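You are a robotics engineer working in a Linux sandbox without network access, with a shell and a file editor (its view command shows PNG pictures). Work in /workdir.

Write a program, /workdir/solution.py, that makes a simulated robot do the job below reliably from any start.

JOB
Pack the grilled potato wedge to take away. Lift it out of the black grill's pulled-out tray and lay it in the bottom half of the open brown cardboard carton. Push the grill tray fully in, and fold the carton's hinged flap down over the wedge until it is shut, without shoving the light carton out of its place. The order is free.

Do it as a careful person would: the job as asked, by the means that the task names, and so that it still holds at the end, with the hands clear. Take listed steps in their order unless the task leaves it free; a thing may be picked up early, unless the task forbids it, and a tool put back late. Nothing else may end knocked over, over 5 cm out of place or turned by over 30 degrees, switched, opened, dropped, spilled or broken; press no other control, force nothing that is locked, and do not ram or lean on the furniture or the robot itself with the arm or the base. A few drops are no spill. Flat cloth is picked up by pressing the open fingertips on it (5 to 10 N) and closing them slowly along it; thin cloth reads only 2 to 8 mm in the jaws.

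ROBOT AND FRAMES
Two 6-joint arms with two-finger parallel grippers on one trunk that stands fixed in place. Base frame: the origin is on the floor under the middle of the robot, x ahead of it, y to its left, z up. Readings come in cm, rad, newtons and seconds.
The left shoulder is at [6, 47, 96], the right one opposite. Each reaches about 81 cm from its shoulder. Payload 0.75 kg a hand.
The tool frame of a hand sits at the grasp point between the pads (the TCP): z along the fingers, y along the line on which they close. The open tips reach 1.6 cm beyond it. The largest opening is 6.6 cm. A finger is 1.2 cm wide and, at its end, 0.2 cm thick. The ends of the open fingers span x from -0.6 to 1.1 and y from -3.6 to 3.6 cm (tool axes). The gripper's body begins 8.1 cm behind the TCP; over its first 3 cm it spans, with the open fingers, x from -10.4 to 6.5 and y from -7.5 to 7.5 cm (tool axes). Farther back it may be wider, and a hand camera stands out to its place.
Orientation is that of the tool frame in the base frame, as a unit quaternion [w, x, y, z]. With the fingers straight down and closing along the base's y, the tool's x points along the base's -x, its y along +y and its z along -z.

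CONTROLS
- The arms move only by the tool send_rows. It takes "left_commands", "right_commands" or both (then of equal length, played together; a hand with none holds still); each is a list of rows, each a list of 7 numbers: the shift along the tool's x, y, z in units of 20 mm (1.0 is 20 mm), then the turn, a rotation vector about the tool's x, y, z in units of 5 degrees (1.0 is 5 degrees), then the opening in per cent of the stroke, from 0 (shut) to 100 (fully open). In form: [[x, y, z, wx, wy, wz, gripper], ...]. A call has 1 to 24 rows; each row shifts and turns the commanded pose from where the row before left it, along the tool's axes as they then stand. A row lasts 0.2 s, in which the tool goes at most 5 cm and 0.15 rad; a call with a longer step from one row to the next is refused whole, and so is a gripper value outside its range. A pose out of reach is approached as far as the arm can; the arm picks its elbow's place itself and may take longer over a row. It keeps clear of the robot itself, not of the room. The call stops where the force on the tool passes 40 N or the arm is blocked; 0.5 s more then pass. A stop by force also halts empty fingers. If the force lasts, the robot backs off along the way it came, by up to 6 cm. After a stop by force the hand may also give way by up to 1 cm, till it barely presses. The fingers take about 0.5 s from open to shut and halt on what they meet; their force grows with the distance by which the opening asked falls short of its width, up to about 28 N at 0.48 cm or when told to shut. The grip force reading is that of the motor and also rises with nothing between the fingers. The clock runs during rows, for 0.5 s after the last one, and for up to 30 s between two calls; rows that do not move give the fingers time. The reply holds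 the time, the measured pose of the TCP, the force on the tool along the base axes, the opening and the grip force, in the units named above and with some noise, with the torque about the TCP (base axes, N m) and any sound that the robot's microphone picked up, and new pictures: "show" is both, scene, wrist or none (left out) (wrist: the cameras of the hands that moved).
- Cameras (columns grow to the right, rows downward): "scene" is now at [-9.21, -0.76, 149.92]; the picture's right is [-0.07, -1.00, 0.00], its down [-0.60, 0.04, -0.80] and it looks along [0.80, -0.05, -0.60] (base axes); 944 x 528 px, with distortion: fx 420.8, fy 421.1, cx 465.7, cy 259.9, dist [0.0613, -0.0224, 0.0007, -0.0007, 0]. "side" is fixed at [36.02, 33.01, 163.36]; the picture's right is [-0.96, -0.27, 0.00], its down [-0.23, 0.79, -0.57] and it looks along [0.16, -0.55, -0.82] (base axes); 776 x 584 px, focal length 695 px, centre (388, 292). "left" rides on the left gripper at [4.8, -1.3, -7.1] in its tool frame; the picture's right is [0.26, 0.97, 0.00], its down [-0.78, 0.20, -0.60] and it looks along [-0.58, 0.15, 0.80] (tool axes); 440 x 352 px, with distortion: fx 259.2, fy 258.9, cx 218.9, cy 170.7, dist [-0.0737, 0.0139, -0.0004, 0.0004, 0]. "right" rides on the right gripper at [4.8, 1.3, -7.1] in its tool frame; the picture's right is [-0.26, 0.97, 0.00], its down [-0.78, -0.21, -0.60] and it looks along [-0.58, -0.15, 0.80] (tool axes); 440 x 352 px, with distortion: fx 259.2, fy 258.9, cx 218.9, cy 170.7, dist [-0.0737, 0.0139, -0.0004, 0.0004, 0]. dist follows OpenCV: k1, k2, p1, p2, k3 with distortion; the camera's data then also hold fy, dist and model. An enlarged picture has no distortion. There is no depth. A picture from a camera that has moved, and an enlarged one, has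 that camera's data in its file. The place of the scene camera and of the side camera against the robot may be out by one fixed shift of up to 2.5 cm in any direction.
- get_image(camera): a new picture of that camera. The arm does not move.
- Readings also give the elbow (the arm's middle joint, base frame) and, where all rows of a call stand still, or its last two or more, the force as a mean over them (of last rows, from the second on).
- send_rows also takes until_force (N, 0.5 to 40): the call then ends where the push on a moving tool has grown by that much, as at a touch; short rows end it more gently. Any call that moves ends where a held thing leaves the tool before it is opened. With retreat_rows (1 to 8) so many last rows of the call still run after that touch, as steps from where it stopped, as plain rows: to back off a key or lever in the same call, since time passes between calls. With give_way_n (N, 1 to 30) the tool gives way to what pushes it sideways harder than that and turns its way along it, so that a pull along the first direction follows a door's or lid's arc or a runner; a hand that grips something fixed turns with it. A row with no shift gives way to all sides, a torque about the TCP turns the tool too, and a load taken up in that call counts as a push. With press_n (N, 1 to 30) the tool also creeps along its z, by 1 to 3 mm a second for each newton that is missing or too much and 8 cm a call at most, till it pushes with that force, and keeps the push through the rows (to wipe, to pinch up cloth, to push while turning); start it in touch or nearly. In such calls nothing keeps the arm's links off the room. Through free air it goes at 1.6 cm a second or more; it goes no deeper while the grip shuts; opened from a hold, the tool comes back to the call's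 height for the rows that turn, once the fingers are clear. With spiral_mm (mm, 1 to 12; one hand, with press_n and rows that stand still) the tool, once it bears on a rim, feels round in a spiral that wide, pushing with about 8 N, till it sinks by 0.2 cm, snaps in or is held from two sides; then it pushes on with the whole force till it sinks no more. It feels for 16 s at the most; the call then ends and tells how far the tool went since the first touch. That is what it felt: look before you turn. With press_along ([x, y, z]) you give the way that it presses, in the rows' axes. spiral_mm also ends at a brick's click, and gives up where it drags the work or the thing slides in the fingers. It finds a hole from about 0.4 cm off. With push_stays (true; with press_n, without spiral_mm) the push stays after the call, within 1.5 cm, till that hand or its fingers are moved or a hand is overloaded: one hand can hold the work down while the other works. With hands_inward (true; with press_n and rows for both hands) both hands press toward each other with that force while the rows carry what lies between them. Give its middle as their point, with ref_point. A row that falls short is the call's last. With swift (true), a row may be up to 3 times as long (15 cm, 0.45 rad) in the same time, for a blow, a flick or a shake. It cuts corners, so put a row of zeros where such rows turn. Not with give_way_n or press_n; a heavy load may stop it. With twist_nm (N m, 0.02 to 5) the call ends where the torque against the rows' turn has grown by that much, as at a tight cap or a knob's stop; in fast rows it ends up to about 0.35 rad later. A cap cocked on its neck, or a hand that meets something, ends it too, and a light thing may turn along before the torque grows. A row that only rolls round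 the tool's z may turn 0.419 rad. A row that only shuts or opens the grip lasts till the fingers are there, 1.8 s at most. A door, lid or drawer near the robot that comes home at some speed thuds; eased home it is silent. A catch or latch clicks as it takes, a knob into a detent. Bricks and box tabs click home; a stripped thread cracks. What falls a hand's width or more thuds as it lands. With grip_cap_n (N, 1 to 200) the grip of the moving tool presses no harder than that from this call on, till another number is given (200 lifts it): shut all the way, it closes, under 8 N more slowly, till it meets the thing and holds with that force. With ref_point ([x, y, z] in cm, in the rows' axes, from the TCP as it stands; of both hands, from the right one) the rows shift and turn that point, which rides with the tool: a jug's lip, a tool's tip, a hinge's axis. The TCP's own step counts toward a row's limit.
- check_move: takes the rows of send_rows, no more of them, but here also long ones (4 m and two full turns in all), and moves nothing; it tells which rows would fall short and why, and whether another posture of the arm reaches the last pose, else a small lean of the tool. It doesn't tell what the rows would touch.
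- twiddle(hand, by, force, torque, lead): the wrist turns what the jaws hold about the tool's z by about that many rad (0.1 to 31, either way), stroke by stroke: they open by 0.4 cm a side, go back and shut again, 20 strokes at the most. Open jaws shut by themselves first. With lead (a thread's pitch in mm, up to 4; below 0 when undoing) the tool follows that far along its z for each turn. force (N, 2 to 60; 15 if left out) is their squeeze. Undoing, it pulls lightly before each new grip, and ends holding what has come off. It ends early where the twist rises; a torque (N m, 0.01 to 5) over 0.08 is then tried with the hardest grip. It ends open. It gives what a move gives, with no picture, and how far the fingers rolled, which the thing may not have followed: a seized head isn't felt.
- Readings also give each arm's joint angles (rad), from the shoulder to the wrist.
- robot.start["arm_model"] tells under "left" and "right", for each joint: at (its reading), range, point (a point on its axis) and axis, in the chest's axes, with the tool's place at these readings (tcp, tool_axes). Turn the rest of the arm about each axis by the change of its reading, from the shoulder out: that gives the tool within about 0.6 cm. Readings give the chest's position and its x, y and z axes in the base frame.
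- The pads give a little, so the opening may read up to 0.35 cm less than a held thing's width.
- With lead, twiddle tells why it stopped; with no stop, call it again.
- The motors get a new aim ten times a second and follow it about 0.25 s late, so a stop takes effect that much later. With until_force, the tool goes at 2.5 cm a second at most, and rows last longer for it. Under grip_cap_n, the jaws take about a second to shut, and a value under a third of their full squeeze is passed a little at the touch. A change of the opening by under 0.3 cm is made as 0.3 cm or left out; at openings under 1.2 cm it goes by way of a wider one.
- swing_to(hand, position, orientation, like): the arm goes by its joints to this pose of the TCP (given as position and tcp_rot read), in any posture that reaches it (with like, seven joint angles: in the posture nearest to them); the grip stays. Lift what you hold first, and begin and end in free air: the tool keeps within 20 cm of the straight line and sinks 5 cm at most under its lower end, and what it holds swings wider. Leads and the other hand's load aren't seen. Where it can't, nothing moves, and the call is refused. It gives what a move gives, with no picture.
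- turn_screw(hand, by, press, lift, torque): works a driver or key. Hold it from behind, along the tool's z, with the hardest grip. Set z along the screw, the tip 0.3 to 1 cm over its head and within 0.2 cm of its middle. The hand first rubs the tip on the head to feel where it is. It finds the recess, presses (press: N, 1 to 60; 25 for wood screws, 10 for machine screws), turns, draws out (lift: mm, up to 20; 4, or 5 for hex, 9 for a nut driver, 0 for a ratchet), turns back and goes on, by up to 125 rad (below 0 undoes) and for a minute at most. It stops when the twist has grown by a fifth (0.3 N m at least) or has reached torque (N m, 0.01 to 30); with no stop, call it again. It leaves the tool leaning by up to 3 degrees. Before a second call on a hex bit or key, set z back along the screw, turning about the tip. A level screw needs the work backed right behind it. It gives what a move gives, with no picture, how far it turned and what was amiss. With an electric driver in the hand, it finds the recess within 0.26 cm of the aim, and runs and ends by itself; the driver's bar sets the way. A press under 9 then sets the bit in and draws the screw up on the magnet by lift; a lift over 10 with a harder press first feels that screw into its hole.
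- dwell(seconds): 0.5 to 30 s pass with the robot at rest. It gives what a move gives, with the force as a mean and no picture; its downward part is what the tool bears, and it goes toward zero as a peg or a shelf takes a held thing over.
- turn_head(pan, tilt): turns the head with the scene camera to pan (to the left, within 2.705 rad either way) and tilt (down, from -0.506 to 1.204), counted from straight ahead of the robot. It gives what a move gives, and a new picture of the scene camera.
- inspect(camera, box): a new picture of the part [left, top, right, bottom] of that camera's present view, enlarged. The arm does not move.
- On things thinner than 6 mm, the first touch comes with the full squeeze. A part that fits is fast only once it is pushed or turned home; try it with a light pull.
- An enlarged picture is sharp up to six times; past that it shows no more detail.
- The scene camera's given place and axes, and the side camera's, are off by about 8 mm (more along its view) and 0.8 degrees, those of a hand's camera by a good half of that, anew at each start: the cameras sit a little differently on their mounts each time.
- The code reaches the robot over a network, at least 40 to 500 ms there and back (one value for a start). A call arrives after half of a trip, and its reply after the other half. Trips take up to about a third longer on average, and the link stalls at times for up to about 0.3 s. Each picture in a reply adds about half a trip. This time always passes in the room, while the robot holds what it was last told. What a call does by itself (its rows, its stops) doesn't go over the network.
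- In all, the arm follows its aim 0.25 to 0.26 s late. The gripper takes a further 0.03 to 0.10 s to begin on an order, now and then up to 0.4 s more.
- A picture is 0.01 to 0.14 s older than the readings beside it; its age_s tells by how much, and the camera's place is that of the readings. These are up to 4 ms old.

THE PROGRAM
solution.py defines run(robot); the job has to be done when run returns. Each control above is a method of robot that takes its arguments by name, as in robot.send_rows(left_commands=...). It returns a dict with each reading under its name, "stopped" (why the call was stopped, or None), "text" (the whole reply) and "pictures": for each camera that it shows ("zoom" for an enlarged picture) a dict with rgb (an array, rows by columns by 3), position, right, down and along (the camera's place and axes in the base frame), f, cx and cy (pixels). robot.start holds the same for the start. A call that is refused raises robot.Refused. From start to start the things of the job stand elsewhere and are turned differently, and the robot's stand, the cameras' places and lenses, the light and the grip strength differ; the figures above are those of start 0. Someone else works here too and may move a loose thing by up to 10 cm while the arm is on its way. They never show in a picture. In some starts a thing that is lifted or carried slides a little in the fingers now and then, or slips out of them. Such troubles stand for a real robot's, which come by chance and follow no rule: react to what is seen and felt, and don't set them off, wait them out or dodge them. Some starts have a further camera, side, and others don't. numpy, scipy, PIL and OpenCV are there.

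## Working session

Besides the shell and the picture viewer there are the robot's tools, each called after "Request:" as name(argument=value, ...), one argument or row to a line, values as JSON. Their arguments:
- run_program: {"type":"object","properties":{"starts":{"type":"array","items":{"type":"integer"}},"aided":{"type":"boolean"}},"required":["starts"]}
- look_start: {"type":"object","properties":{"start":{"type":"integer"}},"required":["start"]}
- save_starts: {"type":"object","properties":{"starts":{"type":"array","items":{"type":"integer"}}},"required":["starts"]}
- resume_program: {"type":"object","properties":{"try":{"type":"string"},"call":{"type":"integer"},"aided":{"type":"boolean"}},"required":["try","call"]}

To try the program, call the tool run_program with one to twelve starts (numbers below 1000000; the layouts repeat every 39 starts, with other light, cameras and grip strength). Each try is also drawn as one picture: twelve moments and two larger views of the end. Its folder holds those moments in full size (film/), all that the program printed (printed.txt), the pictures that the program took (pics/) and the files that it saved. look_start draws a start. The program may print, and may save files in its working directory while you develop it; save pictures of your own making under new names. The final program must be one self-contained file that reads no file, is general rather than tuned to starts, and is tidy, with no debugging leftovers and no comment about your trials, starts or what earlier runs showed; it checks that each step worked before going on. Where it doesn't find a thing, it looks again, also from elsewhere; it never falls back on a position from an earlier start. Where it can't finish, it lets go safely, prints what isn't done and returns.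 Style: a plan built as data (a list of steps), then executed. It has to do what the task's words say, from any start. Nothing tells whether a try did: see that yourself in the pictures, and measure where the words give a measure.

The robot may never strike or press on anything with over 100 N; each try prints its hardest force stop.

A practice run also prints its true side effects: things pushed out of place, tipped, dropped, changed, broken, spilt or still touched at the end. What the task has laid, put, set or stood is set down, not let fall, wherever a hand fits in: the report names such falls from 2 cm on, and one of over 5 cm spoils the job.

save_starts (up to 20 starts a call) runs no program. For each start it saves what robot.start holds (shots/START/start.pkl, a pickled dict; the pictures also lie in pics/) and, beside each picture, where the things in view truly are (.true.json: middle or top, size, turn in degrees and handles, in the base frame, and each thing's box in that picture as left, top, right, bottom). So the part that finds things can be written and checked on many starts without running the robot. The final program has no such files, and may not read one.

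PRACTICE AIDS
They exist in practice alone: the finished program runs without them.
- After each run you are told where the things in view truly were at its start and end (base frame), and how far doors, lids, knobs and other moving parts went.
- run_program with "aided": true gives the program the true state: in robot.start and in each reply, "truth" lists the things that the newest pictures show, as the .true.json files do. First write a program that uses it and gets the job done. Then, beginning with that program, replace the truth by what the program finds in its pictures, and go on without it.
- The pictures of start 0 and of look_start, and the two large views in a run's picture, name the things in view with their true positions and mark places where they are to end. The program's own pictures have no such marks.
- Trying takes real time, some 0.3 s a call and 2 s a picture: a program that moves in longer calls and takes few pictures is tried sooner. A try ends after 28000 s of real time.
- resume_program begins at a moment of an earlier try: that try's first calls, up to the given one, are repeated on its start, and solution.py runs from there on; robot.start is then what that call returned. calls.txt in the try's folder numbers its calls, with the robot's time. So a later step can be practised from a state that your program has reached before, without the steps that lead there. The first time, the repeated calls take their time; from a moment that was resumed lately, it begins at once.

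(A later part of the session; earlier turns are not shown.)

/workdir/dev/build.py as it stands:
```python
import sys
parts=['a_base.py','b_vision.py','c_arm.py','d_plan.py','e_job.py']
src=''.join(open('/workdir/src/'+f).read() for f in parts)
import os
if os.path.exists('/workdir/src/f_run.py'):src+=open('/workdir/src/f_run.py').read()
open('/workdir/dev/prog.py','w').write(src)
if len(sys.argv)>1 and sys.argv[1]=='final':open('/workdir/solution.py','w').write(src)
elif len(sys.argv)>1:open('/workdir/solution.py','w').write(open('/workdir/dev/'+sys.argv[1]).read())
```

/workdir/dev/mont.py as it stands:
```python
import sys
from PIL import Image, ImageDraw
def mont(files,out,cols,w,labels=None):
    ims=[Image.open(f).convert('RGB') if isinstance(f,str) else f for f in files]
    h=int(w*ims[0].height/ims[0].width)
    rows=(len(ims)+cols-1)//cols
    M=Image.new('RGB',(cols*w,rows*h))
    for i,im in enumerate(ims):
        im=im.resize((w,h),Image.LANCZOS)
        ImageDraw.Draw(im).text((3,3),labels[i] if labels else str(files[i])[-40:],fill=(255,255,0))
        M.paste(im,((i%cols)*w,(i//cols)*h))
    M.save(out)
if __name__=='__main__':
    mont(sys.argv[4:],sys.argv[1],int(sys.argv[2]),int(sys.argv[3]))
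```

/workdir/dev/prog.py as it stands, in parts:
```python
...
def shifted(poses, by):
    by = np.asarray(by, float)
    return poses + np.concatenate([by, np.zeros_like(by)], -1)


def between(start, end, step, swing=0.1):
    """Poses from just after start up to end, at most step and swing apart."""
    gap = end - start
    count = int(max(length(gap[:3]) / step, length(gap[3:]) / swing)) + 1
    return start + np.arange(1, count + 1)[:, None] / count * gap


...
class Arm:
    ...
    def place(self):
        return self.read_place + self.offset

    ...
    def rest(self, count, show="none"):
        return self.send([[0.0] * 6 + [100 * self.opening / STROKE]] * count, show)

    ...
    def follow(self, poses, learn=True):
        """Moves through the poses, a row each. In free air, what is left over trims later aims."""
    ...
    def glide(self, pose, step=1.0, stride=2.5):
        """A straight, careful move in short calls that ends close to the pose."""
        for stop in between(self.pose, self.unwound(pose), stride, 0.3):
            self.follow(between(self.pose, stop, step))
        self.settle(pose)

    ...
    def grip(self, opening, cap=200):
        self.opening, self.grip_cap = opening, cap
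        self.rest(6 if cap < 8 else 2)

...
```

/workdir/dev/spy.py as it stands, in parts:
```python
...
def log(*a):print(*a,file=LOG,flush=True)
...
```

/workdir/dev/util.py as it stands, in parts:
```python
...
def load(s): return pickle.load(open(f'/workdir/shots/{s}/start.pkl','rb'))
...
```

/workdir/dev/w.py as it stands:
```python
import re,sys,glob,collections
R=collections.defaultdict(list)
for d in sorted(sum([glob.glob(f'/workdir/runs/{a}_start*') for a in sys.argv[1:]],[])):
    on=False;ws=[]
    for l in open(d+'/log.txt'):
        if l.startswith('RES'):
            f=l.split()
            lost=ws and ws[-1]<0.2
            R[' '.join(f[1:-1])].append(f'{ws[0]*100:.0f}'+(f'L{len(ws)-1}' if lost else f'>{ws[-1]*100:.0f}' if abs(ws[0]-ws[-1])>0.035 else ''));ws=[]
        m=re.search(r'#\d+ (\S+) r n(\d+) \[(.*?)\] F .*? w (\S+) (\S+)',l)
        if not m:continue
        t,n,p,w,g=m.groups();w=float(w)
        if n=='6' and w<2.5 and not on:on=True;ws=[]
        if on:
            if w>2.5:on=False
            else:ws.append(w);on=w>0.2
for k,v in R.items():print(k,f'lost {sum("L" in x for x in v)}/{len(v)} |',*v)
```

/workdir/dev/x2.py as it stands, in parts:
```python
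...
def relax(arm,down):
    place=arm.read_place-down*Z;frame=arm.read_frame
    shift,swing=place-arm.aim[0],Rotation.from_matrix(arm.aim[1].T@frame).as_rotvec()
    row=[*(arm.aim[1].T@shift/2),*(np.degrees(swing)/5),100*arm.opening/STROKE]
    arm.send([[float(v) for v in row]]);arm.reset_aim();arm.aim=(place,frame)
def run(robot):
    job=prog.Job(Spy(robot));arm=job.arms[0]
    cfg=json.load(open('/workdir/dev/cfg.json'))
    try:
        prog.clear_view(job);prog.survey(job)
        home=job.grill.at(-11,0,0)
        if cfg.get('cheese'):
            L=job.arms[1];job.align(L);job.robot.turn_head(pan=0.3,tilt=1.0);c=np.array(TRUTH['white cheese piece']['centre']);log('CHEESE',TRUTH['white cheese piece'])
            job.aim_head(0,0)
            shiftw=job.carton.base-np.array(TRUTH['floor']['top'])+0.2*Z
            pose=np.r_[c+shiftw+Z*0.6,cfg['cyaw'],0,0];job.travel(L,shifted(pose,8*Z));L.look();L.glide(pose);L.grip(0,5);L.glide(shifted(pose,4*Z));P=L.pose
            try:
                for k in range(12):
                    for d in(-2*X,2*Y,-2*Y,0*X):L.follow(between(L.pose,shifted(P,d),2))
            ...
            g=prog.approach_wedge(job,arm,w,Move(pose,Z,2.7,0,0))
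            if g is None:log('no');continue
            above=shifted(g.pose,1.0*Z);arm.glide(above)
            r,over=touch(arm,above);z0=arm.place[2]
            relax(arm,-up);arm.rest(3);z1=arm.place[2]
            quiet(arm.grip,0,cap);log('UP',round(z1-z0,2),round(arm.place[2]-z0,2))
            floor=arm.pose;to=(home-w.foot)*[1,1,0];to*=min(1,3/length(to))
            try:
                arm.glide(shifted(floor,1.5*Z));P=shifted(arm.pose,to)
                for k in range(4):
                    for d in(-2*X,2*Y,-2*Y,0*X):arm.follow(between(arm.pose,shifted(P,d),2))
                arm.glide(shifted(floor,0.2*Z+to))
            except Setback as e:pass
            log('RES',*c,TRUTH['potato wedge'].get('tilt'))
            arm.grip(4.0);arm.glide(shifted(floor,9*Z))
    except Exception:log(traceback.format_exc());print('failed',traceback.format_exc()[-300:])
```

```bash
cd /workdir; sed -i "s/R\[' '.join(f\[1:-1\])\].append(f'/R[' '.join(f[1:-1])].append(d.split('start')[1]+f':/" dev/w.py; python3 dev/w.py 013 014; grep -a -B2 -A1 'left the tool' runs/014_start5/log.txt | sed 's/  */ /g;s/stopped in \(row .\).*\] \(wedge\|tray\)/LOST \1 \2/;s/stopped in \(row .\).*one..$/LOST \1/' | cut -c1-150 | grep -a -B2 -A1 'LOST' | tail -32
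```

```text
0.14 3 0 0 0 lost 5/9 | 13:146L1 13:146L2 13:146L1 3:139 3:144 3:154L1 5:145L2 5:150 5:145
0.14 3 0.2 0 0 lost 4/9 | 13:146L2 13:149L1 13:150L1 3:149 3:149 3:154L2 5:145 5:145 5:145
0.05 3 0.2 0 0 lost 7/8 | 13:147L1 13:152L1 3:158L1 3:161>156 3:163L2 5:158L1 5:156L12 5:156L4
0.05 3 0 0 0 lost 9/9 | 13:158L1 13:158L1 13:162L1 3:158L1 3:161L1 3:168L1 5:158L1 5:158L1 5:161L1
0.14 3 0 0.9 0 lost 7/9 | 13:134L1 13:134L1 13:142L1 3:144L12 3:149L4 3:154 5:147 5:147L3 5:150L3
0.14 1 0 0 0 lost 9/9 | 13:147L1 13:150L1 13:154L1 3:156L1 3:154L1 3:156L6 5:150L3 5:152L1 5:154L1
0.22 3 0.2 0 0 lost 3/8 | 13:141 13:134>114 3:137 3:139L9 3:142 5:134L6 5:134 5:136L17
0.1 4 0 0 0.05 lost 5/6 | 13:150L1 13:150L1 13:150L1 5:150 5:156L1 5:158L1
0.1 4 0 0 0.2 lost 4/6 | 13:149L1 13:150L1 13:150L1 5:150L3 5:150 5:150>143
0.2 4 0 0 0.05 lost 2/6 | 13:134L7 13:134 13:134 5:136 5:136L7 5:139
0.2 4 0 0 0.15 lost 3/6 | 13:136 13:134L15 13:134 5:136 5:136L5 5:136L1
0.0 4 0 0 0.2 lost 6/6 | 13:162L1 13:162L1 13:162L1 5:163L1 5:163L1 5:161L1
0.15 4 0.3 0 0.1 lost 1/3 | 5:143 5:143 5:143L8
 #439 469.0 r n2 [ 39.07 -34.97 85.68] F [ 1. -1. -0.] w 0.0 26.1 LOST row 2 wedge.centre=[38.6, -35.2, 82.7]
RES 0.2 4 0 0 0.05 0
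--
 #467 498.4 r n2 [ 38.22 -34.88 85.75] F [-12. -7. -1.] w 1.36 5.0 wedge.centre=[38.2, -34.8, 84.5]
 #468 499.3 r n2 [ 38.3 -38.71 85.56] F [14. 6. -3.] w 1.21 0.0 wedge.centre=[38.2, -38.9, 82.7]
 #469 500.6 r n1 [ 38.4 -37.38 85.81] F [3. 2. 2.] w 0.02 0.0 LOST row 1
RES 0.2 4 0 0 0.15 0
--
 #494 527.4 r n6 [ 38.12 -39.05 83.63] F [3. 1. 0.] w 1.63 4.4 wedge.centre=[38.4, -38.8, 82.7]
UP -0.02 -0.01
 #495 529.2 r n2 [ 38.12 -39.04 85.14] F [4. 2. 2.] w 0.0 6.2 LOST row 2 tray.now=16.18
RES 0.0 4 0 0 0.2 0
--
 #564 601.8 r n6 [ 39.05 -37.15 83.84] F [-2. -2. 1.] w 1.58 2.9 wedge.centre=[38.9, -36.9, 82.7]
UP 0.02 0.03
 #565 603.5 r n2 [ 39.11 -37.19 85.32] F [ 2. -0. 2.] w 0.0 7.2 LOST row 2 tray.now=16.01
RES 0.1 4 0 0 0.05 0
--
 #676 717.5 r n6 [ 38.74 -37.13 84.02] F [ 2. 1. -0.] w 1.36 6.1 wedge.centre=[38.8, -37.1, 82.8]
UP -0.01 -0.01
 #677 719.3 r n2 [ 38.75 -37.07 85.53] F [2. 1. 2.] w 0.0 0.0 LOST row 2 wedge.centre=[38.8, -37.2, 82.7]
RES 0.2 4 0 0 0.15 0
--
 #703 746.1 r n6 [ 38.83 -37.63 83.65] F [ 2. -0. 0.] w 1.61 3.5 wedge.centre=[38.9, -37.4, 82.8]
UP 0.0 0.02
 #704 747.7 r n2 [ 38.89 -37.44 85.22] F [4. 1. 1.] w 0.0 6.3 LOST row 2 wedge.centre=[38.8, -37.5, 82.7]
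RES 0.0 4 0 0 0.2 0
--
 #735 781.3 r n2 [ 36.95 -37.62 85.25] F [12. 5. -4.] w 1.41 2.9 wedge.centre=[36.7, -37.3, 84.0]
 #736 782.3 r n2 [ 39.09 -35.45 85.53] F [-11. -7. -0.] w 1.41 3.2 wedge.centre=[38.8, -35.0, 84.2]
 #737 784.2 r n3 [ 39.04 -39.55 85.24] F [1. 0. 2.] w 0.0 18.7 LOST row 3 wedge.centre=[38.8, -39.1, 82.7]
RES 0.15 4 0.3 0 0.1 0
```

```bash
cd /workdir; python3 - <<'E'
s=open('dev/x2.py').read()
s=s.replace("""                for k in range(4):
                    for d in(-2*X,2*Y,-2*Y,0*X):arm.follow(between(arm.pose,shifted(P,d),2))
                arm.glide(shifted(floor,0.2*Z+to))""","""                shots.append([])
                for k in range(3):
                    for d in(-2*X,2*Y,-2*Y,0*X):
                        shots[-1].append(arm.rest(1,'wrist')['pictures']['right']['rgb']);pickle.dump(shots,open('shots.pkl','wb'))
                        arm.follow(between(arm.pose,shifted(P,d),2))
                arm.glide(shifted(floor,0.2*Z+to))""")
s=s.replace("    cfg=json","    shots=[]\n    cfg=json")
open('dev/x2.py','w').write(s)
E
echo '{"reps":2,"trials":[[0.19,4,0,0,0.05],[0.19,6,0,0,0.05]]}' > dev/cfg.json
python3 dev/build.py x2.py
```

```text
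(no output)
```

Request:
run_program(
  starts=[5],
  aided=true,
)

```text
start 5: the program ran to its end; ended at 189 s after 179 calls; force stops 0; side effects: none; picture: runs/015_start5/film.png
truly, at the start (base frame, cm): potato wedge middle [43.3, -39.1, 82.7], turned 0.0 degrees; burger box top [33.9, -6.5, 80.2], turned 24.0 degrees; grill tray middle [40.2, -35.2, 82.2], slid to 17.0 (shut 0.0, open 19.0); burger box lid middle [29.3, 3.8, 89.0], turned to 110.2 degrees (shut 0.0, open 165.0); mince toast middle [43.0, 77.0, 97.8], turned -20.0 degrees; glass plate middle [43.0, 77.0, 96.7], turned -90.0 degrees; baking tray middle [53.5, 77.5, 96.2], turned 0.0 degrees; party grill middle [61.5, -34.0, 84.6], turned -86.0 degrees; tongs middle [62.1, 77.9, 97.5], turned -20.0 degrees; white cheese piece middle [38.0, 20.0, 81.5], turned -90.0 degrees; food box middle [62.8, 78.5, 98.9], turned 0.0 degrees; burger box middle [33.9, -6.5, 81.8], turned 24.0 degrees; olive tongs middle [66.6, 20.4, 90.7], turned -85.0 degrees; tongs arm middle [64.1, 79.6, 97.4], turned to -0.0 degrees (shut 0.0, open 15.0)
truly, at the end (base frame, cm): potato wedge middle [38.3, -36.7, 82.7], turned -16.0 degrees; burger box top [33.9, -6.5, 80.2], turned 24.0 degrees; grill tray middle [40.7, -35.2, 82.2], slid to 16.59 (shut 0.0, open 19.0); burger box lid middle [29.3, 3.8, 89.0], turned to 110.2 degrees (shut 0.0, open 165.0); party grill middle [61.5, -34.0, 84.6], turned -86.0 degrees; burger box middle [33.9, -6.5, 81.8], turned 24.0 degrees; grill cord middle [55.2, -38.6, 58.5]; grill plug middle [31.6, -15.5, 59.3], turned -138.0 degrees; white cheese piece middle [38.0, 20.0, 81.5], turned -90.0 degrees; baking tray middle [53.5, 77.5,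 96.2], turned 0.0 degrees; waffle iron lid middle [63.2, -3.5, 86.5], turned to -0.0 degrees (shut 0.0, open 84.0); waffle iron middle [62.8, -3.5, 83.0], turned -90.0 degrees
truly, parts that move: grill tray slides from 0 (shut) to 190 (open) mm: 170 at the start, 165.7 to 170 on the way, 165.9 at the end; burger box lid turns from 0 (shut) to 165 (open) degrees: 110.2 at the start, 110.2 to 110.2 on the way, 110.2 at the end; tongs arm turns from 0 (shut) to 15 (open) degrees: -0 at the start, -0 to -0 on the way, -0 at the end; waffle iron lid turns from 0 (shut) to 84 (open) degrees: -0 at the start, -0 to -0 on the way, -0 at the end
```

```bash
cd /workdir; python3 dev/w.py 015; python3 - <<'E'
import pickle,numpy as np,cv2
S=pickle.load(open('runs/015_start5/shots.pkl','rb'))
rows=[]
for t in S:
    out=[]
    for im in t:
        f=im.astype(float);y=(f[...,0]+f[...,1])/2-f[...,2];tan=y/((f[...,0]+f[...,1])/2+20)
        w=np.clip((tan-0.2)/0.08,0,1)*(y>15);n,l,st,_=cv2.connectedComponentsWithStats(np.uint8(w>0));w=w*(l==1+st[1:,4].argmax())
        v,u=np.mgrid[:352,:440];out.append(f'{(w*u).sum()/w.sum():.1f},{(w*v).sum()/w.sum():.1f}')
    print(*out)
    if t:rows.append(np.concatenate([cv2.resize(t[k][40:220,120:300],None,fx=2,fy=2,interpolation=cv2.INTER_CUBIC) for k in(0,-1)],0))
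cv2.imwrite('/tmp/m.png',np.concatenate(rows,1)[...,::-1])
E
```

```text
0.19 4 0 0 0.05 lost 1/2 | 5:136 5:141L4
0.19 6 0 0 0.05 lost 1/2 | 5:134L3 5:139
197.6,126.2 197.4,125.6 197.7,126.0 197.5,126.1 197.9,125.5 197.4,125.7 197.7,125.9 197.6,125.6 197.8,125.7 197.3,126.0 197.8,125.8 197.8,125.8
196.7,121.2
195.3,119.5
197.0,123.8 196.4,123.8 196.9,124.2 197.0,124.4 197.1,124.6 196.6,123.5 196.9,124.4 197.0,124.6 197.1,124.7 196.7,123.5 196.9,124.3 197.0,124.7
```

View /tmp/m.png

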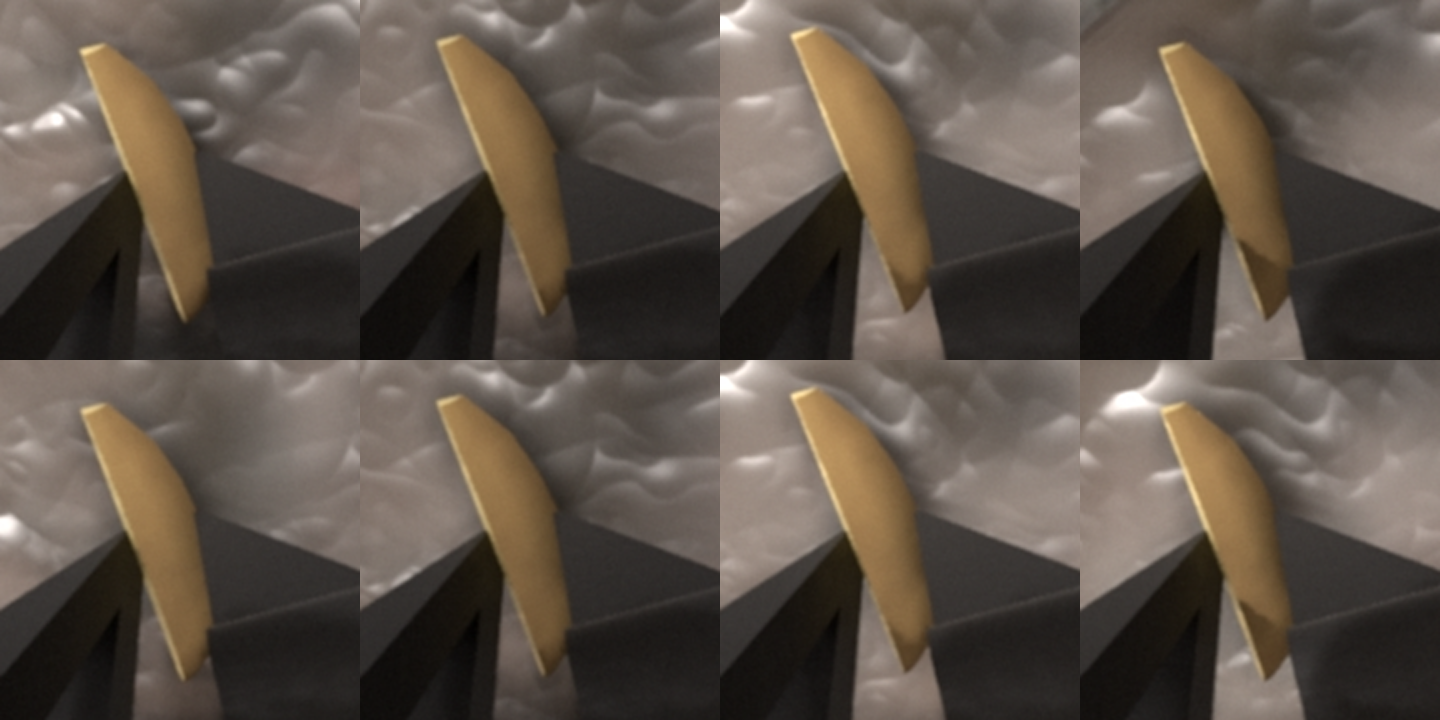

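```bash
cd /workdir; python3 - <<'E'
s=open('dev/x2.py').read()
a=s.index("            try:\n                arm.glide(shifted(floor,1.5*Z))");b=s.index("    except Exception:")
s=s[:a]+"""            try:
                for d in(0.1,0.25):relax(arm,-d);arm.rest(2)
                if fell:
                    arm.glide(shifted(floor,1.5*Z));arm.glide(shifted(floor,0.15*Z));arm.grip(4.0);arm.glide(shifted(floor,9*Z));print('set down again');return
                arm.glide(shifted(floor,1.5*Z));arm.glide(shifted(floor,7*Z+to));P=arm.pose
                for k in range(12):
                    for d in(-1.5*X,1.5*Y,-1.5*Y,0*X):arm.follow(between(arm.pose,shifted(P,d),2))
                arm.glide(shifted(floor,0.2*Z+to))
            except Setback as e:
                fell=arm.place[2]-floor[2]>5
            log('RES',*c,TRUTH['potato wedge'].get('tilt'))
            arm.grip(4.0);arm.glide(shifted(floor,9*Z))
            if fell and not repick:print('left lying after a fall');return
"""+s[b:]
s=s.replace("    shots=[]\n","    fell=False\n").replace("        home=job.grill","        repick=round(TRUTH['potato wedge']['centre'][0],1) in(43.3,34.5)\n        home=job.grill")
open('dev/x2.py','w').write(s)
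E
echo '{"reps":4,"trials":[[0.17,4,0,0,0.0]]}' > dev/cfg.json
python3 dev/build.py x2.py; grep -a 'fall' runs/008_start5/*.txt | cut -c1-300
```

```text
(no output)
```

Request:
run_program(
  starts=[5,13,3,2],
  aided=true,
)

```text
start 5: the program ran to its end; ended at 134 s after 123 calls; force stops 0; side effects: none; picture: runs/016_start5/film.png
truly, at the start (base frame, cm): potato wedge middle [43.3, -39.1, 82.7], turned 0.0 degrees; burger box top [33.9, -6.5, 80.2], turned 24.0 degrees; grill tray middle [40.2, -35.2, 82.2], slid to 17.0 (shut 0.0, open 19.0); burger box lid middle [29.3, 3.8, 89.0], turned to 110.2 degrees (shut 0.0, open 165.0); mince toast middle [43.0, 77.0, 97.8], turned -20.0 degrees; glass plate middle [43.0, 77.0, 96.7], turned -90.0 degrees; baking tray middle [53.5, 77.5, 96.2], turned 0.0 degrees; party grill middle [61.5, -34.0, 84.6], turned -86.0 degrees; tongs middle [62.1, 77.9, 97.5], turned -20.0 degrees; white cheese piece middle [38.0, 20.0, 81.5], turned -90.0 degrees; food box middle [62.8, 78.5, 98.9], turned 0.0 degrees; burger box middle [33.9, -6.5, 81.8], turned 24.0 degrees; olive tongs middle [66.6, 20.4, 90.7], turned -85.0 degrees; tongs arm middle [64.1, 79.6, 97.4], turned to -0.0 degrees (shut 0.0, open 15.0)
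truly, at the end (base frame, cm): potato wedge middle [37.9, -38.0, 82.7], turned 2.0 degrees; burger box top [33.9, -6.5, 80.2], turned 24.0 degrees; grill tray middle [40.4, -35.2, 82.2], slid to 16.85 (shut 0.0, open 19.0); burger box lid middle [29.3, 3.8, 89.0], turned to 110.2 degrees (shut 0.0, open 165.0); party grill middle [61.5, -34.0, 84.6], turned -86.0 degrees; burger box middle [33.9, -6.5, 81.8], turned 24.0 degrees; grill cord middle [55.2, -38.6, 58.5]; grill plug middle [31.6, -15.5, 59.3], turned -136.0 degrees; white cheese piece middle [38.0, 20.0, 81.5], turned -90.0 degrees; baking tray middle [53.5, 77.5, 96.2], turned 0.0 degrees; waffle iron lid middle [63.2, -3.5, 86.5], turned to -0.0 degrees (shut 0.0, open 84.0); waffle iron middle [62.8, -3.5, 83.0], turned -90.0 degrees
truly, parts that move: grill tray slides from 0 (shut) to 190 (open) mm: 170 at the start, 168.4 to 170 on the way, 168.5 at the end; burger box lid turns from 0 (shut) to 165 (open) degrees: 110.2 at the start, 110.2 to 110.2 on the way, 110.2 at the end; tongs arm turns from 0 (shut) to 15 (open) degrees: -0 at the start, -0 to -0 on the way, -0 at the end; waffle iron lid turns from 0 (shut) to 84 (open) degrees: -0 at the start, -0 to -0 on the way, -0 at the end
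set down again

start 13: the program ran to its end; ended at 114 s after 85 calls; force stops 0; side effects: potato wedge was dropped, not set down; potato wedge was let fall 5 cm into its place; picture: runs/016_start13/film.png
truly, at the start (base frame, cm): potato wedge middle [34.5, -42.0, 82.7], turned 54.0 degrees; burger box top [31.9, -10.7, 80.2], turned -41.0 degrees; grill tray middle [35.2, -40.2, 82.2], slid to 17.0 (shut 0.0, open 19.0); burger box lid middle [39.2, -2.1, 89.0], turned to 110.2 degrees (shut 0.0, open 165.0); mince toast middle [38.0, 72.0, 97.8], turned -20.0 degrees; glass plate middle [38.0, 72.0, 96.7], turned -90.0 degrees; baking tray middle [48.5, 72.5, 96.2], turned 0.0 degrees; party grill middle [56.5, -39.0, 84.6], turned -86.0 degrees; tongs middle [57.2, 72.9, 97.5], turned -20.0 degrees; food box middle [57.8, 73.5, 98.9], turned 0.0 degrees; tongs arm middle [59.2, 74.5, 97.4], turned to -0.0 degrees (shut 0.0, open 15.0); burger box middle [31.9, -10.7, 81.8], turned -41.0 degrees; olive tongs middle [61.6, 15.4, 90.7], turned -85.0 degrees; white cheese piece middle [33.0, 15.0, 81.5], turned -90.0 degrees; pail handle middle [27.4, 71.5, 75.2], turned to -0.0 degrees (shut 0.0, open 234.0); olive tongs arm middle [59.7, 13.5, 88.8], turned to -0.0 degrees (shut 0.0, open 7.0)
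truly, at the end (base frame, cm): potato wedge middle [32.0, -40.4, 82.7], turned 54.0 degrees; burger box top [31.9, -10.7, 80.2], turned -41.0 degrees; grill tray middle [35.4, -40.2, 82.2], slid to 16.81 (shut 0.0, open 19.0); burger box lid middle [39.2, -2.1, 89.0], turned to 110.2 degrees (shut 0.0, open 165.0); party grill middle [56.5, -39.0, 84.6], turned -86.0 degrees; burger box middle [31.9, -10.7, 81.8], turned -41.0 degrees; baking tray middle [48.5, 72.5, 96.2], turned 0.0 degrees; roast peppers jar middle [57.2, 69.0, 136.6], turned -20.0 degrees; tongs middle [57.2, 72.9, 97.5], turned -20.0 degrees; food box middle [57.8, 73.5, 98.9], turned 0.0 degrees; waffle iron lid middle [58.2, -8.5, 86.5], turned to -0.0 degrees (shut 0.0, open 84.0); waffle iron middle [57.8, -8.5, 83.0], turned -90.0 degrees; tongs arm middle [59.2, 74.5, 97.4], turned to -0.0 degrees (shut 0.0, open 15.0); white cheese piece middle [33.0, 15.0, 81.5], turned -90.0 degrees
truly, parts that move: grill tray slides from 0 (shut) to 190 (open) mm: 170 at the start, 167.1 to 170 on the way, 168.1 at the end; burger box lid turns from 0 (shut) to 165 (open) degrees: 110.2 at the start, 110.2 to 110.2 on the way, 110.2 at the end; tongs arm turns from 0 (shut) to 15 (open) degrees: -0 at the start, -0 to -0 on the way, -0 at the end; pail handle turns from 0 (shut) to 234 (open) degrees: -0 at the start, -0 to -0 on the way, -0 at the end; olive tongs arm turns from 0 (shut) to 7 (open) degrees: -0 at the start, -0 to -0 on the way, -0 at the end; grill switch turns from -26 (shut) to 26 (open) degrees: -26 at the start, -26 to -26 on the way, -26 at the end; waffle iron lid turns from 0 (shut) to 84 (open) degrees: -0 at the start, -0 to -0 on the way, -0 at the end
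set down again

start 3: the program ran to its end; ended at 84 s after 60 calls; force stops 0; side effects: potato wedge was dropped, not set down; potato wedge was let fall 7 cm into its place; picture: runs/016_start3/film.png
truly, at the start (base frame, cm): potato wedge middle [35.9, -35.5, 82.7], turned 27.0 degrees; burger box top [31.7, 5.8, 80.2], turned 14.0 degrees; grill tray middle [35.2, -35.2, 82.2], slid to 17.0 (shut 0.0, open 19.0); burger box lid middle [29.1, 16.8, 89.0], turned to 110.2 degrees (shut 0.0, open 165.0); burger box middle [31.7, 5.8, 81.8], turned 14.0 degrees; party grill middle [56.5, -34.0, 84.6], turned -86.0 degrees; pail lid middle [60.8, 13.4, 95.9], turned -90.0 degrees; waffle iron lid middle [58.2, -3.5, 86.5], turned to -0.0 degrees (shut 0.0, open 84.0); olive tongs arm middle [59.7, 18.5, 88.8], turned to -0.0 degrees (shut 0.0, open 7.0); waffle iron middle [57.8, -3.5, 83.0], turned -90.0 degrees; olive tongs middle [61.6, 20.4, 90.7], turned -85.0 degrees; olives pail middle [61.0, 16.8, 87.5], turned -28.0 degrees
truly, at the end (base frame, cm): potato wedge middle [33.9, -36.0, 82.7], turned 29.0 degrees; burger box top [31.7, 5.8, 80.2], turned 14.0 degrees; grill tray middle [35.4, -35.2, 82.2], slid to 16.85 (shut 0.0, open 19.0); burger box lid middle [29.1, 16.8, 89.0], turned to 110.2 degrees (shut 0.0, open 165.0); party grill middle [56.5, -34.0, 84.6], turned -86.0 degrees; mince toast middle [38.0, 77.0, 97.8], turned -20.0 degrees; glass plate middle [38.0, 77.0, 96.7], turned -90.0 degrees; waffle iron lid middle [58.2, -3.5, 86.5], turned to -0.0 degrees (shut 0.0, open 84.0); waffle iron middle [57.8, -3.5, 83.0], turned -90.0 degrees; baking tray middle [48.5, 77.5, 96.2], turned 0.0 degrees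; roast peppers jar middle [57.2, 74.0, 136.6], turned -20.0 degrees; burger box middle [31.7, 5.8, 81.8], turned 14.0 degrees; olive tongs middle [61.6, 20.4, 90.7], turned -85.0 degrees; tongs middle [57.2, 77.9, 97.5], turned -20.0 degrees; olive tongs arm middle [59.7, 18.5, 88.8], turned to -0.0 degrees (shut 0.0, open 7.0); pail lid middle [60.8, 13.4, 95.9], turned -90.0 degrees
truly, parts that move: grill tray slides from 0 (shut) to 190 (open) mm: 170 at the start, 168.5 to 170 on the way, 168.5 at the end; burger box lid turns from 0 (shut) to 165 (open) degrees: 110.2 at the start, 110.2 to 110.2 on the way, 110.2 at the end; waffle iron lid turns from 0 (shut) to 84 (open) degrees: -0 at the start, -0 to -0 on the way, -0 at the end; olive tongs arm turns from 0 (shut) to 7 (open) degrees: -0 at the start, -0 to -0 on the way, -0 at the end
left lying after a fall

start 2: the program ran to its end; ended at 31 s after 24 calls; force stops 0; side effects: none; picture: runs/016_start2/film.png
truly, at the start (base frame, cm): potato wedge middle [41.9, -36.8, 82.7], turned -65.0 degrees; burger box top [41.5, 3.3, 80.2], turned 89.0 degrees; grill tray middle [40.2, -35.2, 82.2], slid to 17.0 (shut 0.0, open 19.0); burger box lid middle [30.2, 3.6, 89.0], turned to 110.2 degrees (shut 0.0, open 165.0); burger box middle [41.5, 3.3, 81.8], turned 89.0 degrees; party grill middle [61.5, -34.0, 84.6], turned -86.0 degrees; white cheese piece middle [38.0, 20.0, 81.5], turned -90.0 degrees; waffle iron lid middle [63.2, -3.5, 86.5], turned to -0.0 degrees (shut 0.0, open 84.0); pail lid middle [65.8, 13.4, 95.9], turned -90.0 degrees; waffle iron middle [62.8, -3.5, 83.0], turned -90.0 degrees; olive tongs arm middle [64.7, 18.5, 88.8], turned to -0.0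 degrees (shut 0.0, open 7.0)
truly, at the end (base frame, cm): potato wedge middle [41.9, -36.8, 82.7], turned -65.0 degrees; burger box top [41.5, 3.3, 80.2], turned 89.0 degrees; grill tray middle [40.2, -35.2, 82.2], slid to 17.0 (shut 0.0, open 19.0); burger box lid middle [30.2, 3.6, 89.0], turned to 110.2 degrees (shut 0.0, open 165.0); burger box middle [41.5, 3.3, 81.8], turned 89.0 degrees; white cheese piece middle [38.0, 20.0, 81.5], turned -90.0 degrees; mince toast middle [43.0, 77.0, 97.8], turned -20.0 degrees; waffle iron lid middle [63.2, -3.5, 86.5], turned to -0.0 degrees (shut 0.0, open 84.0); glass plate middle [43.0, 77.0, 96.7], turned -90.0 degrees; pail lid middle [65.8, 13.4, 95.9], turned -90.0 degrees; waffle iron middle [62.8, -3.5, 83.0], turned -90.0 degrees; baking tray middle [53.5, 77.5, 96.2], turned 0.0 degrees; roast peppers jar middle [62.2, 74.0, 136.6], turned -20.0 degrees
truly, parts that move: grill tray slides from 0 (shut) to 190 (open) mm: 170 at the start, 170 to 170 on the way, 170 at the end; burger box lid turns from 0 (shut) to 165 (open) degrees: 110.2 at the start, 110.2 to 110.2 on the way, 110.2 at the end; waffle iron lid turns from 0 (shut) to 84 (open) degrees: -0 at the start, -0 to -0 on the way, -0 at the end; olive tongs arm turns from 0 (shut) to 7 (open) degrees: -0 at the start, -0 to -0 on the way, -0 at the end; grill switch turns from -26 (shut) to 26 (open) degrees: -26 at the start, -26 to -26 on the way, -26 at the end
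```

```bash
cd /workdir; python3 dev/w.py 016
```

```text
0.17 4 0 0 0.0 lost 4/4 | 13:139L10 3:137L20 5:143L6 5:143L17
```

```bash
cd /workdir; for s in 13 5; do echo == $s; grep -a '#\|RES' runs/016_start$s/log.txt | sed 's/  */ /g;s/stopped in \(row .\).*\] \(wedge\|tray\)/LOST \1 \2/;s/stopped in \(row .\).*one..$/LOST \1/;s/F \[[^]]*\]//' > /tmp/l.txt; grep -a -B2 'LOST' /tmp/l.txt | cut -c1-130; echo ..; tail -14 /tmp/l.txt | head -11| cut -c1-130; done; tail -5 runs/016_start2/log.txt | cut -c1-200
```

```text
== 13
 #45 64.2 r n3 [ 33.3 -39.98 91.06]  w 1.38 4.2 wedge.centre=[33.4, -40.6, 89.7]
 #46 65.1 r n1 [ 31.6 -40.09 90.92]  w 1.38 4.2 wedge.centre=[31.7, -40.8, 89.6]
 #47 67.0 r n2 [ 33.35 -38.3 91.46]  w 0.0 26.0 LOST row 2 tray.now=16.87
..
 #72 98.4 r n2 [ 31.94 -39.52 84.06]  w 1.38 3.4 
 #73 99.3 r n1 [ 31.88 -39.53 84.07]  w 1.38 3.0 
 #74 100.5 r n2 [ 31.88 -39.53 84.08]  w 1.38 3.2 
 #75 101.7 r n2 [ 31.97 -39.61 85.31]  w 1.38 3.6 wedge.centre=[32.2, -40.4, 83.9]
 #76 102.6 r n1 [ 31.77 -39.39 85.4 ]  w 1.38 3.3 wedge.centre=[32.0, -40.2, 84.1]
 #77 103.6 r n1 [ 32.16 -39.48 85.67]  w 1.38 3.2 wedge.centre=[32.4, -40.3, 84.3]
 #78 104.8 r n2 [ 31.94 -39.68 84.48]  w 1.38 3.0 wedge.centre=[32.3, -40.5, 83.1]
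 #79 105.7 r n1 [ 32.16 -39.42 84.39]  w 1.38 3.5 wedge.centre=[32.5, -40.3, 83.0]
 #80 106.7 r n1 [ 31.85 -39.52 84.16]  w 1.38 3.4 wedge.centre=[32.2, -40.4, 82.8]
 #81 108.0 r n2 [ 31.75 -39.58 84.1 ]  w 3.94 0.0 wedge.centre=[32.0, -40.4, 82.7] tray.now=16.79
 #82 109.4 r n3 [ 31.88 -39.57 85.96]  w 3.97 0.0 tray.now=16.81
== 5
 #45 53.5 r n2 [ 43.14 -39.1 83.98]  w 1.43 3.9 wedge.centre=[43.2, -39.1, 82.8]
 #46 54.5 r n2 [ 43.41 -39.14 85.39]  w 1.43 4.0 wedge.centre=[43.4, -39.1, 84.2]
 #47 56.6 r n3 [ 42.22 -38.42 87.16]  w 0.0 18.7 LOST row 3 wedge.centre=[42.2, -38.7, 82.7]
--
 #86 95.2 r n2 [ 39.46 -39.06 90.82]  w 1.43 4.0 wedge.centre=[39.5, -39.0, 89.7]
 #87 96.0 r n1 [ 39.5 -37.56 90.93]  w 1.43 4.0 wedge.centre=[39.6, -37.5, 89.7]
 #88 97.8 r n1 [ 38. -37.51 90.7 ]  w 0.0 17.6 LOST row 1 wedge.centre=[37.9, -37.8, 82.7]
..
 #110 119.2 r n1 [ 37.92 -37.92 83.91]  w 2.68 0.1 wedge.centre=[38.0, -37.8, 82.7] tray.now=16.85
 #111 120.4 r n3 [ 37.93 -37.92 83.92]  w 2.68 0.0 tray.now=16.84
 #112 123.2 r n6 [ 37.95 -37.93 83.93]  w 1.39 6.1 wedge.centre=[38.0, -37.8, 82.8]
 #113 123.9 r n1 [ 37.96 -37.93 83.93]  w 1.39 6.5 
 #114 124.9 r n2 [ 37.97 -37.93 83.94]  w 1.39 5.5 
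 #115 125.7 r n1 [ 37.94 -37.95 83.95]  w 1.39 6.4 wedge.centre=[37.9, -37.8, 82.8]
 #116 126.6 r n2 [ 37.95 -37.93 83.98]  w 1.39 6.7 wedge.centre=[38.0, -37.8, 82.8]
 #117 127.6 r n2 [ 37.95 -37.88 85.39]  w 1.39 6.3 wedge.centre=[38.0, -37.8, 84.2]
 #118 128.6 r n2 [ 37.87 -38.06 84.18]  w 1.39 5.6 wedge.centre=[37.9, -37.9, 83.0]
 #119 129.7 r n2 [ 37.84 -38.13 84.07]  w 3.98 0.0 wedge.centre=[37.9, -38.0, 82.7]
 #120 130.9 r n3 [ 37.97 -38.07 86.13]  w 3.98 0.1 tray.now=16.85
  #23 31.1 r n1 [ 28.94  -2.77 106.59] F [ -7. -14.  -6.] w 6.59 0.0  
> wedge_in None [0.0s]
  #24 inspect
> wedge_in Wedge([ 42.59 -35.23  81.9 ], -1.10, 6.82) [0.0s]
noroom
```

```bash
cd /workdir; python3 -c "
import json;t=json.load(open('/workdir/shots/5/pics/000_scene.true.json'));print([x for x in (t if isinstance(t,list) else t['things']) if 'grill' in x['name']])" 2>&1 | cut -c1-900; ls runs/016_start5/pics | grep png | tr '\n' ' '; python3 dev/mont.py /tmp/m.png 2 760 runs/016_start5/pics/011_zoom.png runs/016_start5/pics/020_right.png runs/016_start5/film/05*.png runs/016_start13/film/05*.png
```

```text
[{'name': 'grill tray', 'centre': [40.2, -35.2, 82.2], 'handles': [[30.1, -36.2, 83.2]], 'moves': 'slides', 'axis': [-1.0, -0.07, 0.0], 'now': 17.0, 'shut_open': [0.0, 19.0], 'box': [498, 196, 711, 314]}, {'name': 'party grill', 'centre': [61.5, -34.0, 84.6], 'size': [40.0, 25.0, 9.2], 'yaw': -86.0, 'tilt': 0, 'foot_top_z': [80.0, 89.2], 'box': [466, 117, 682, 241]}]
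000_left.png 000_right.png 000_scene.png 000_side.png 003_right.png 007_left.png 008_scene.png 009_zoom.png 010_scene.png 011_zoom.png 019_zoom.png 020_right.png 022_right.png 023_zoom.png 029_right.png 035_right.png 038_right.png 060_right.png 064_right.png 070_right.png 073_right.png 108_right.png 109_zoom.png 113_right.png 119_right.png 122_right.png 
```

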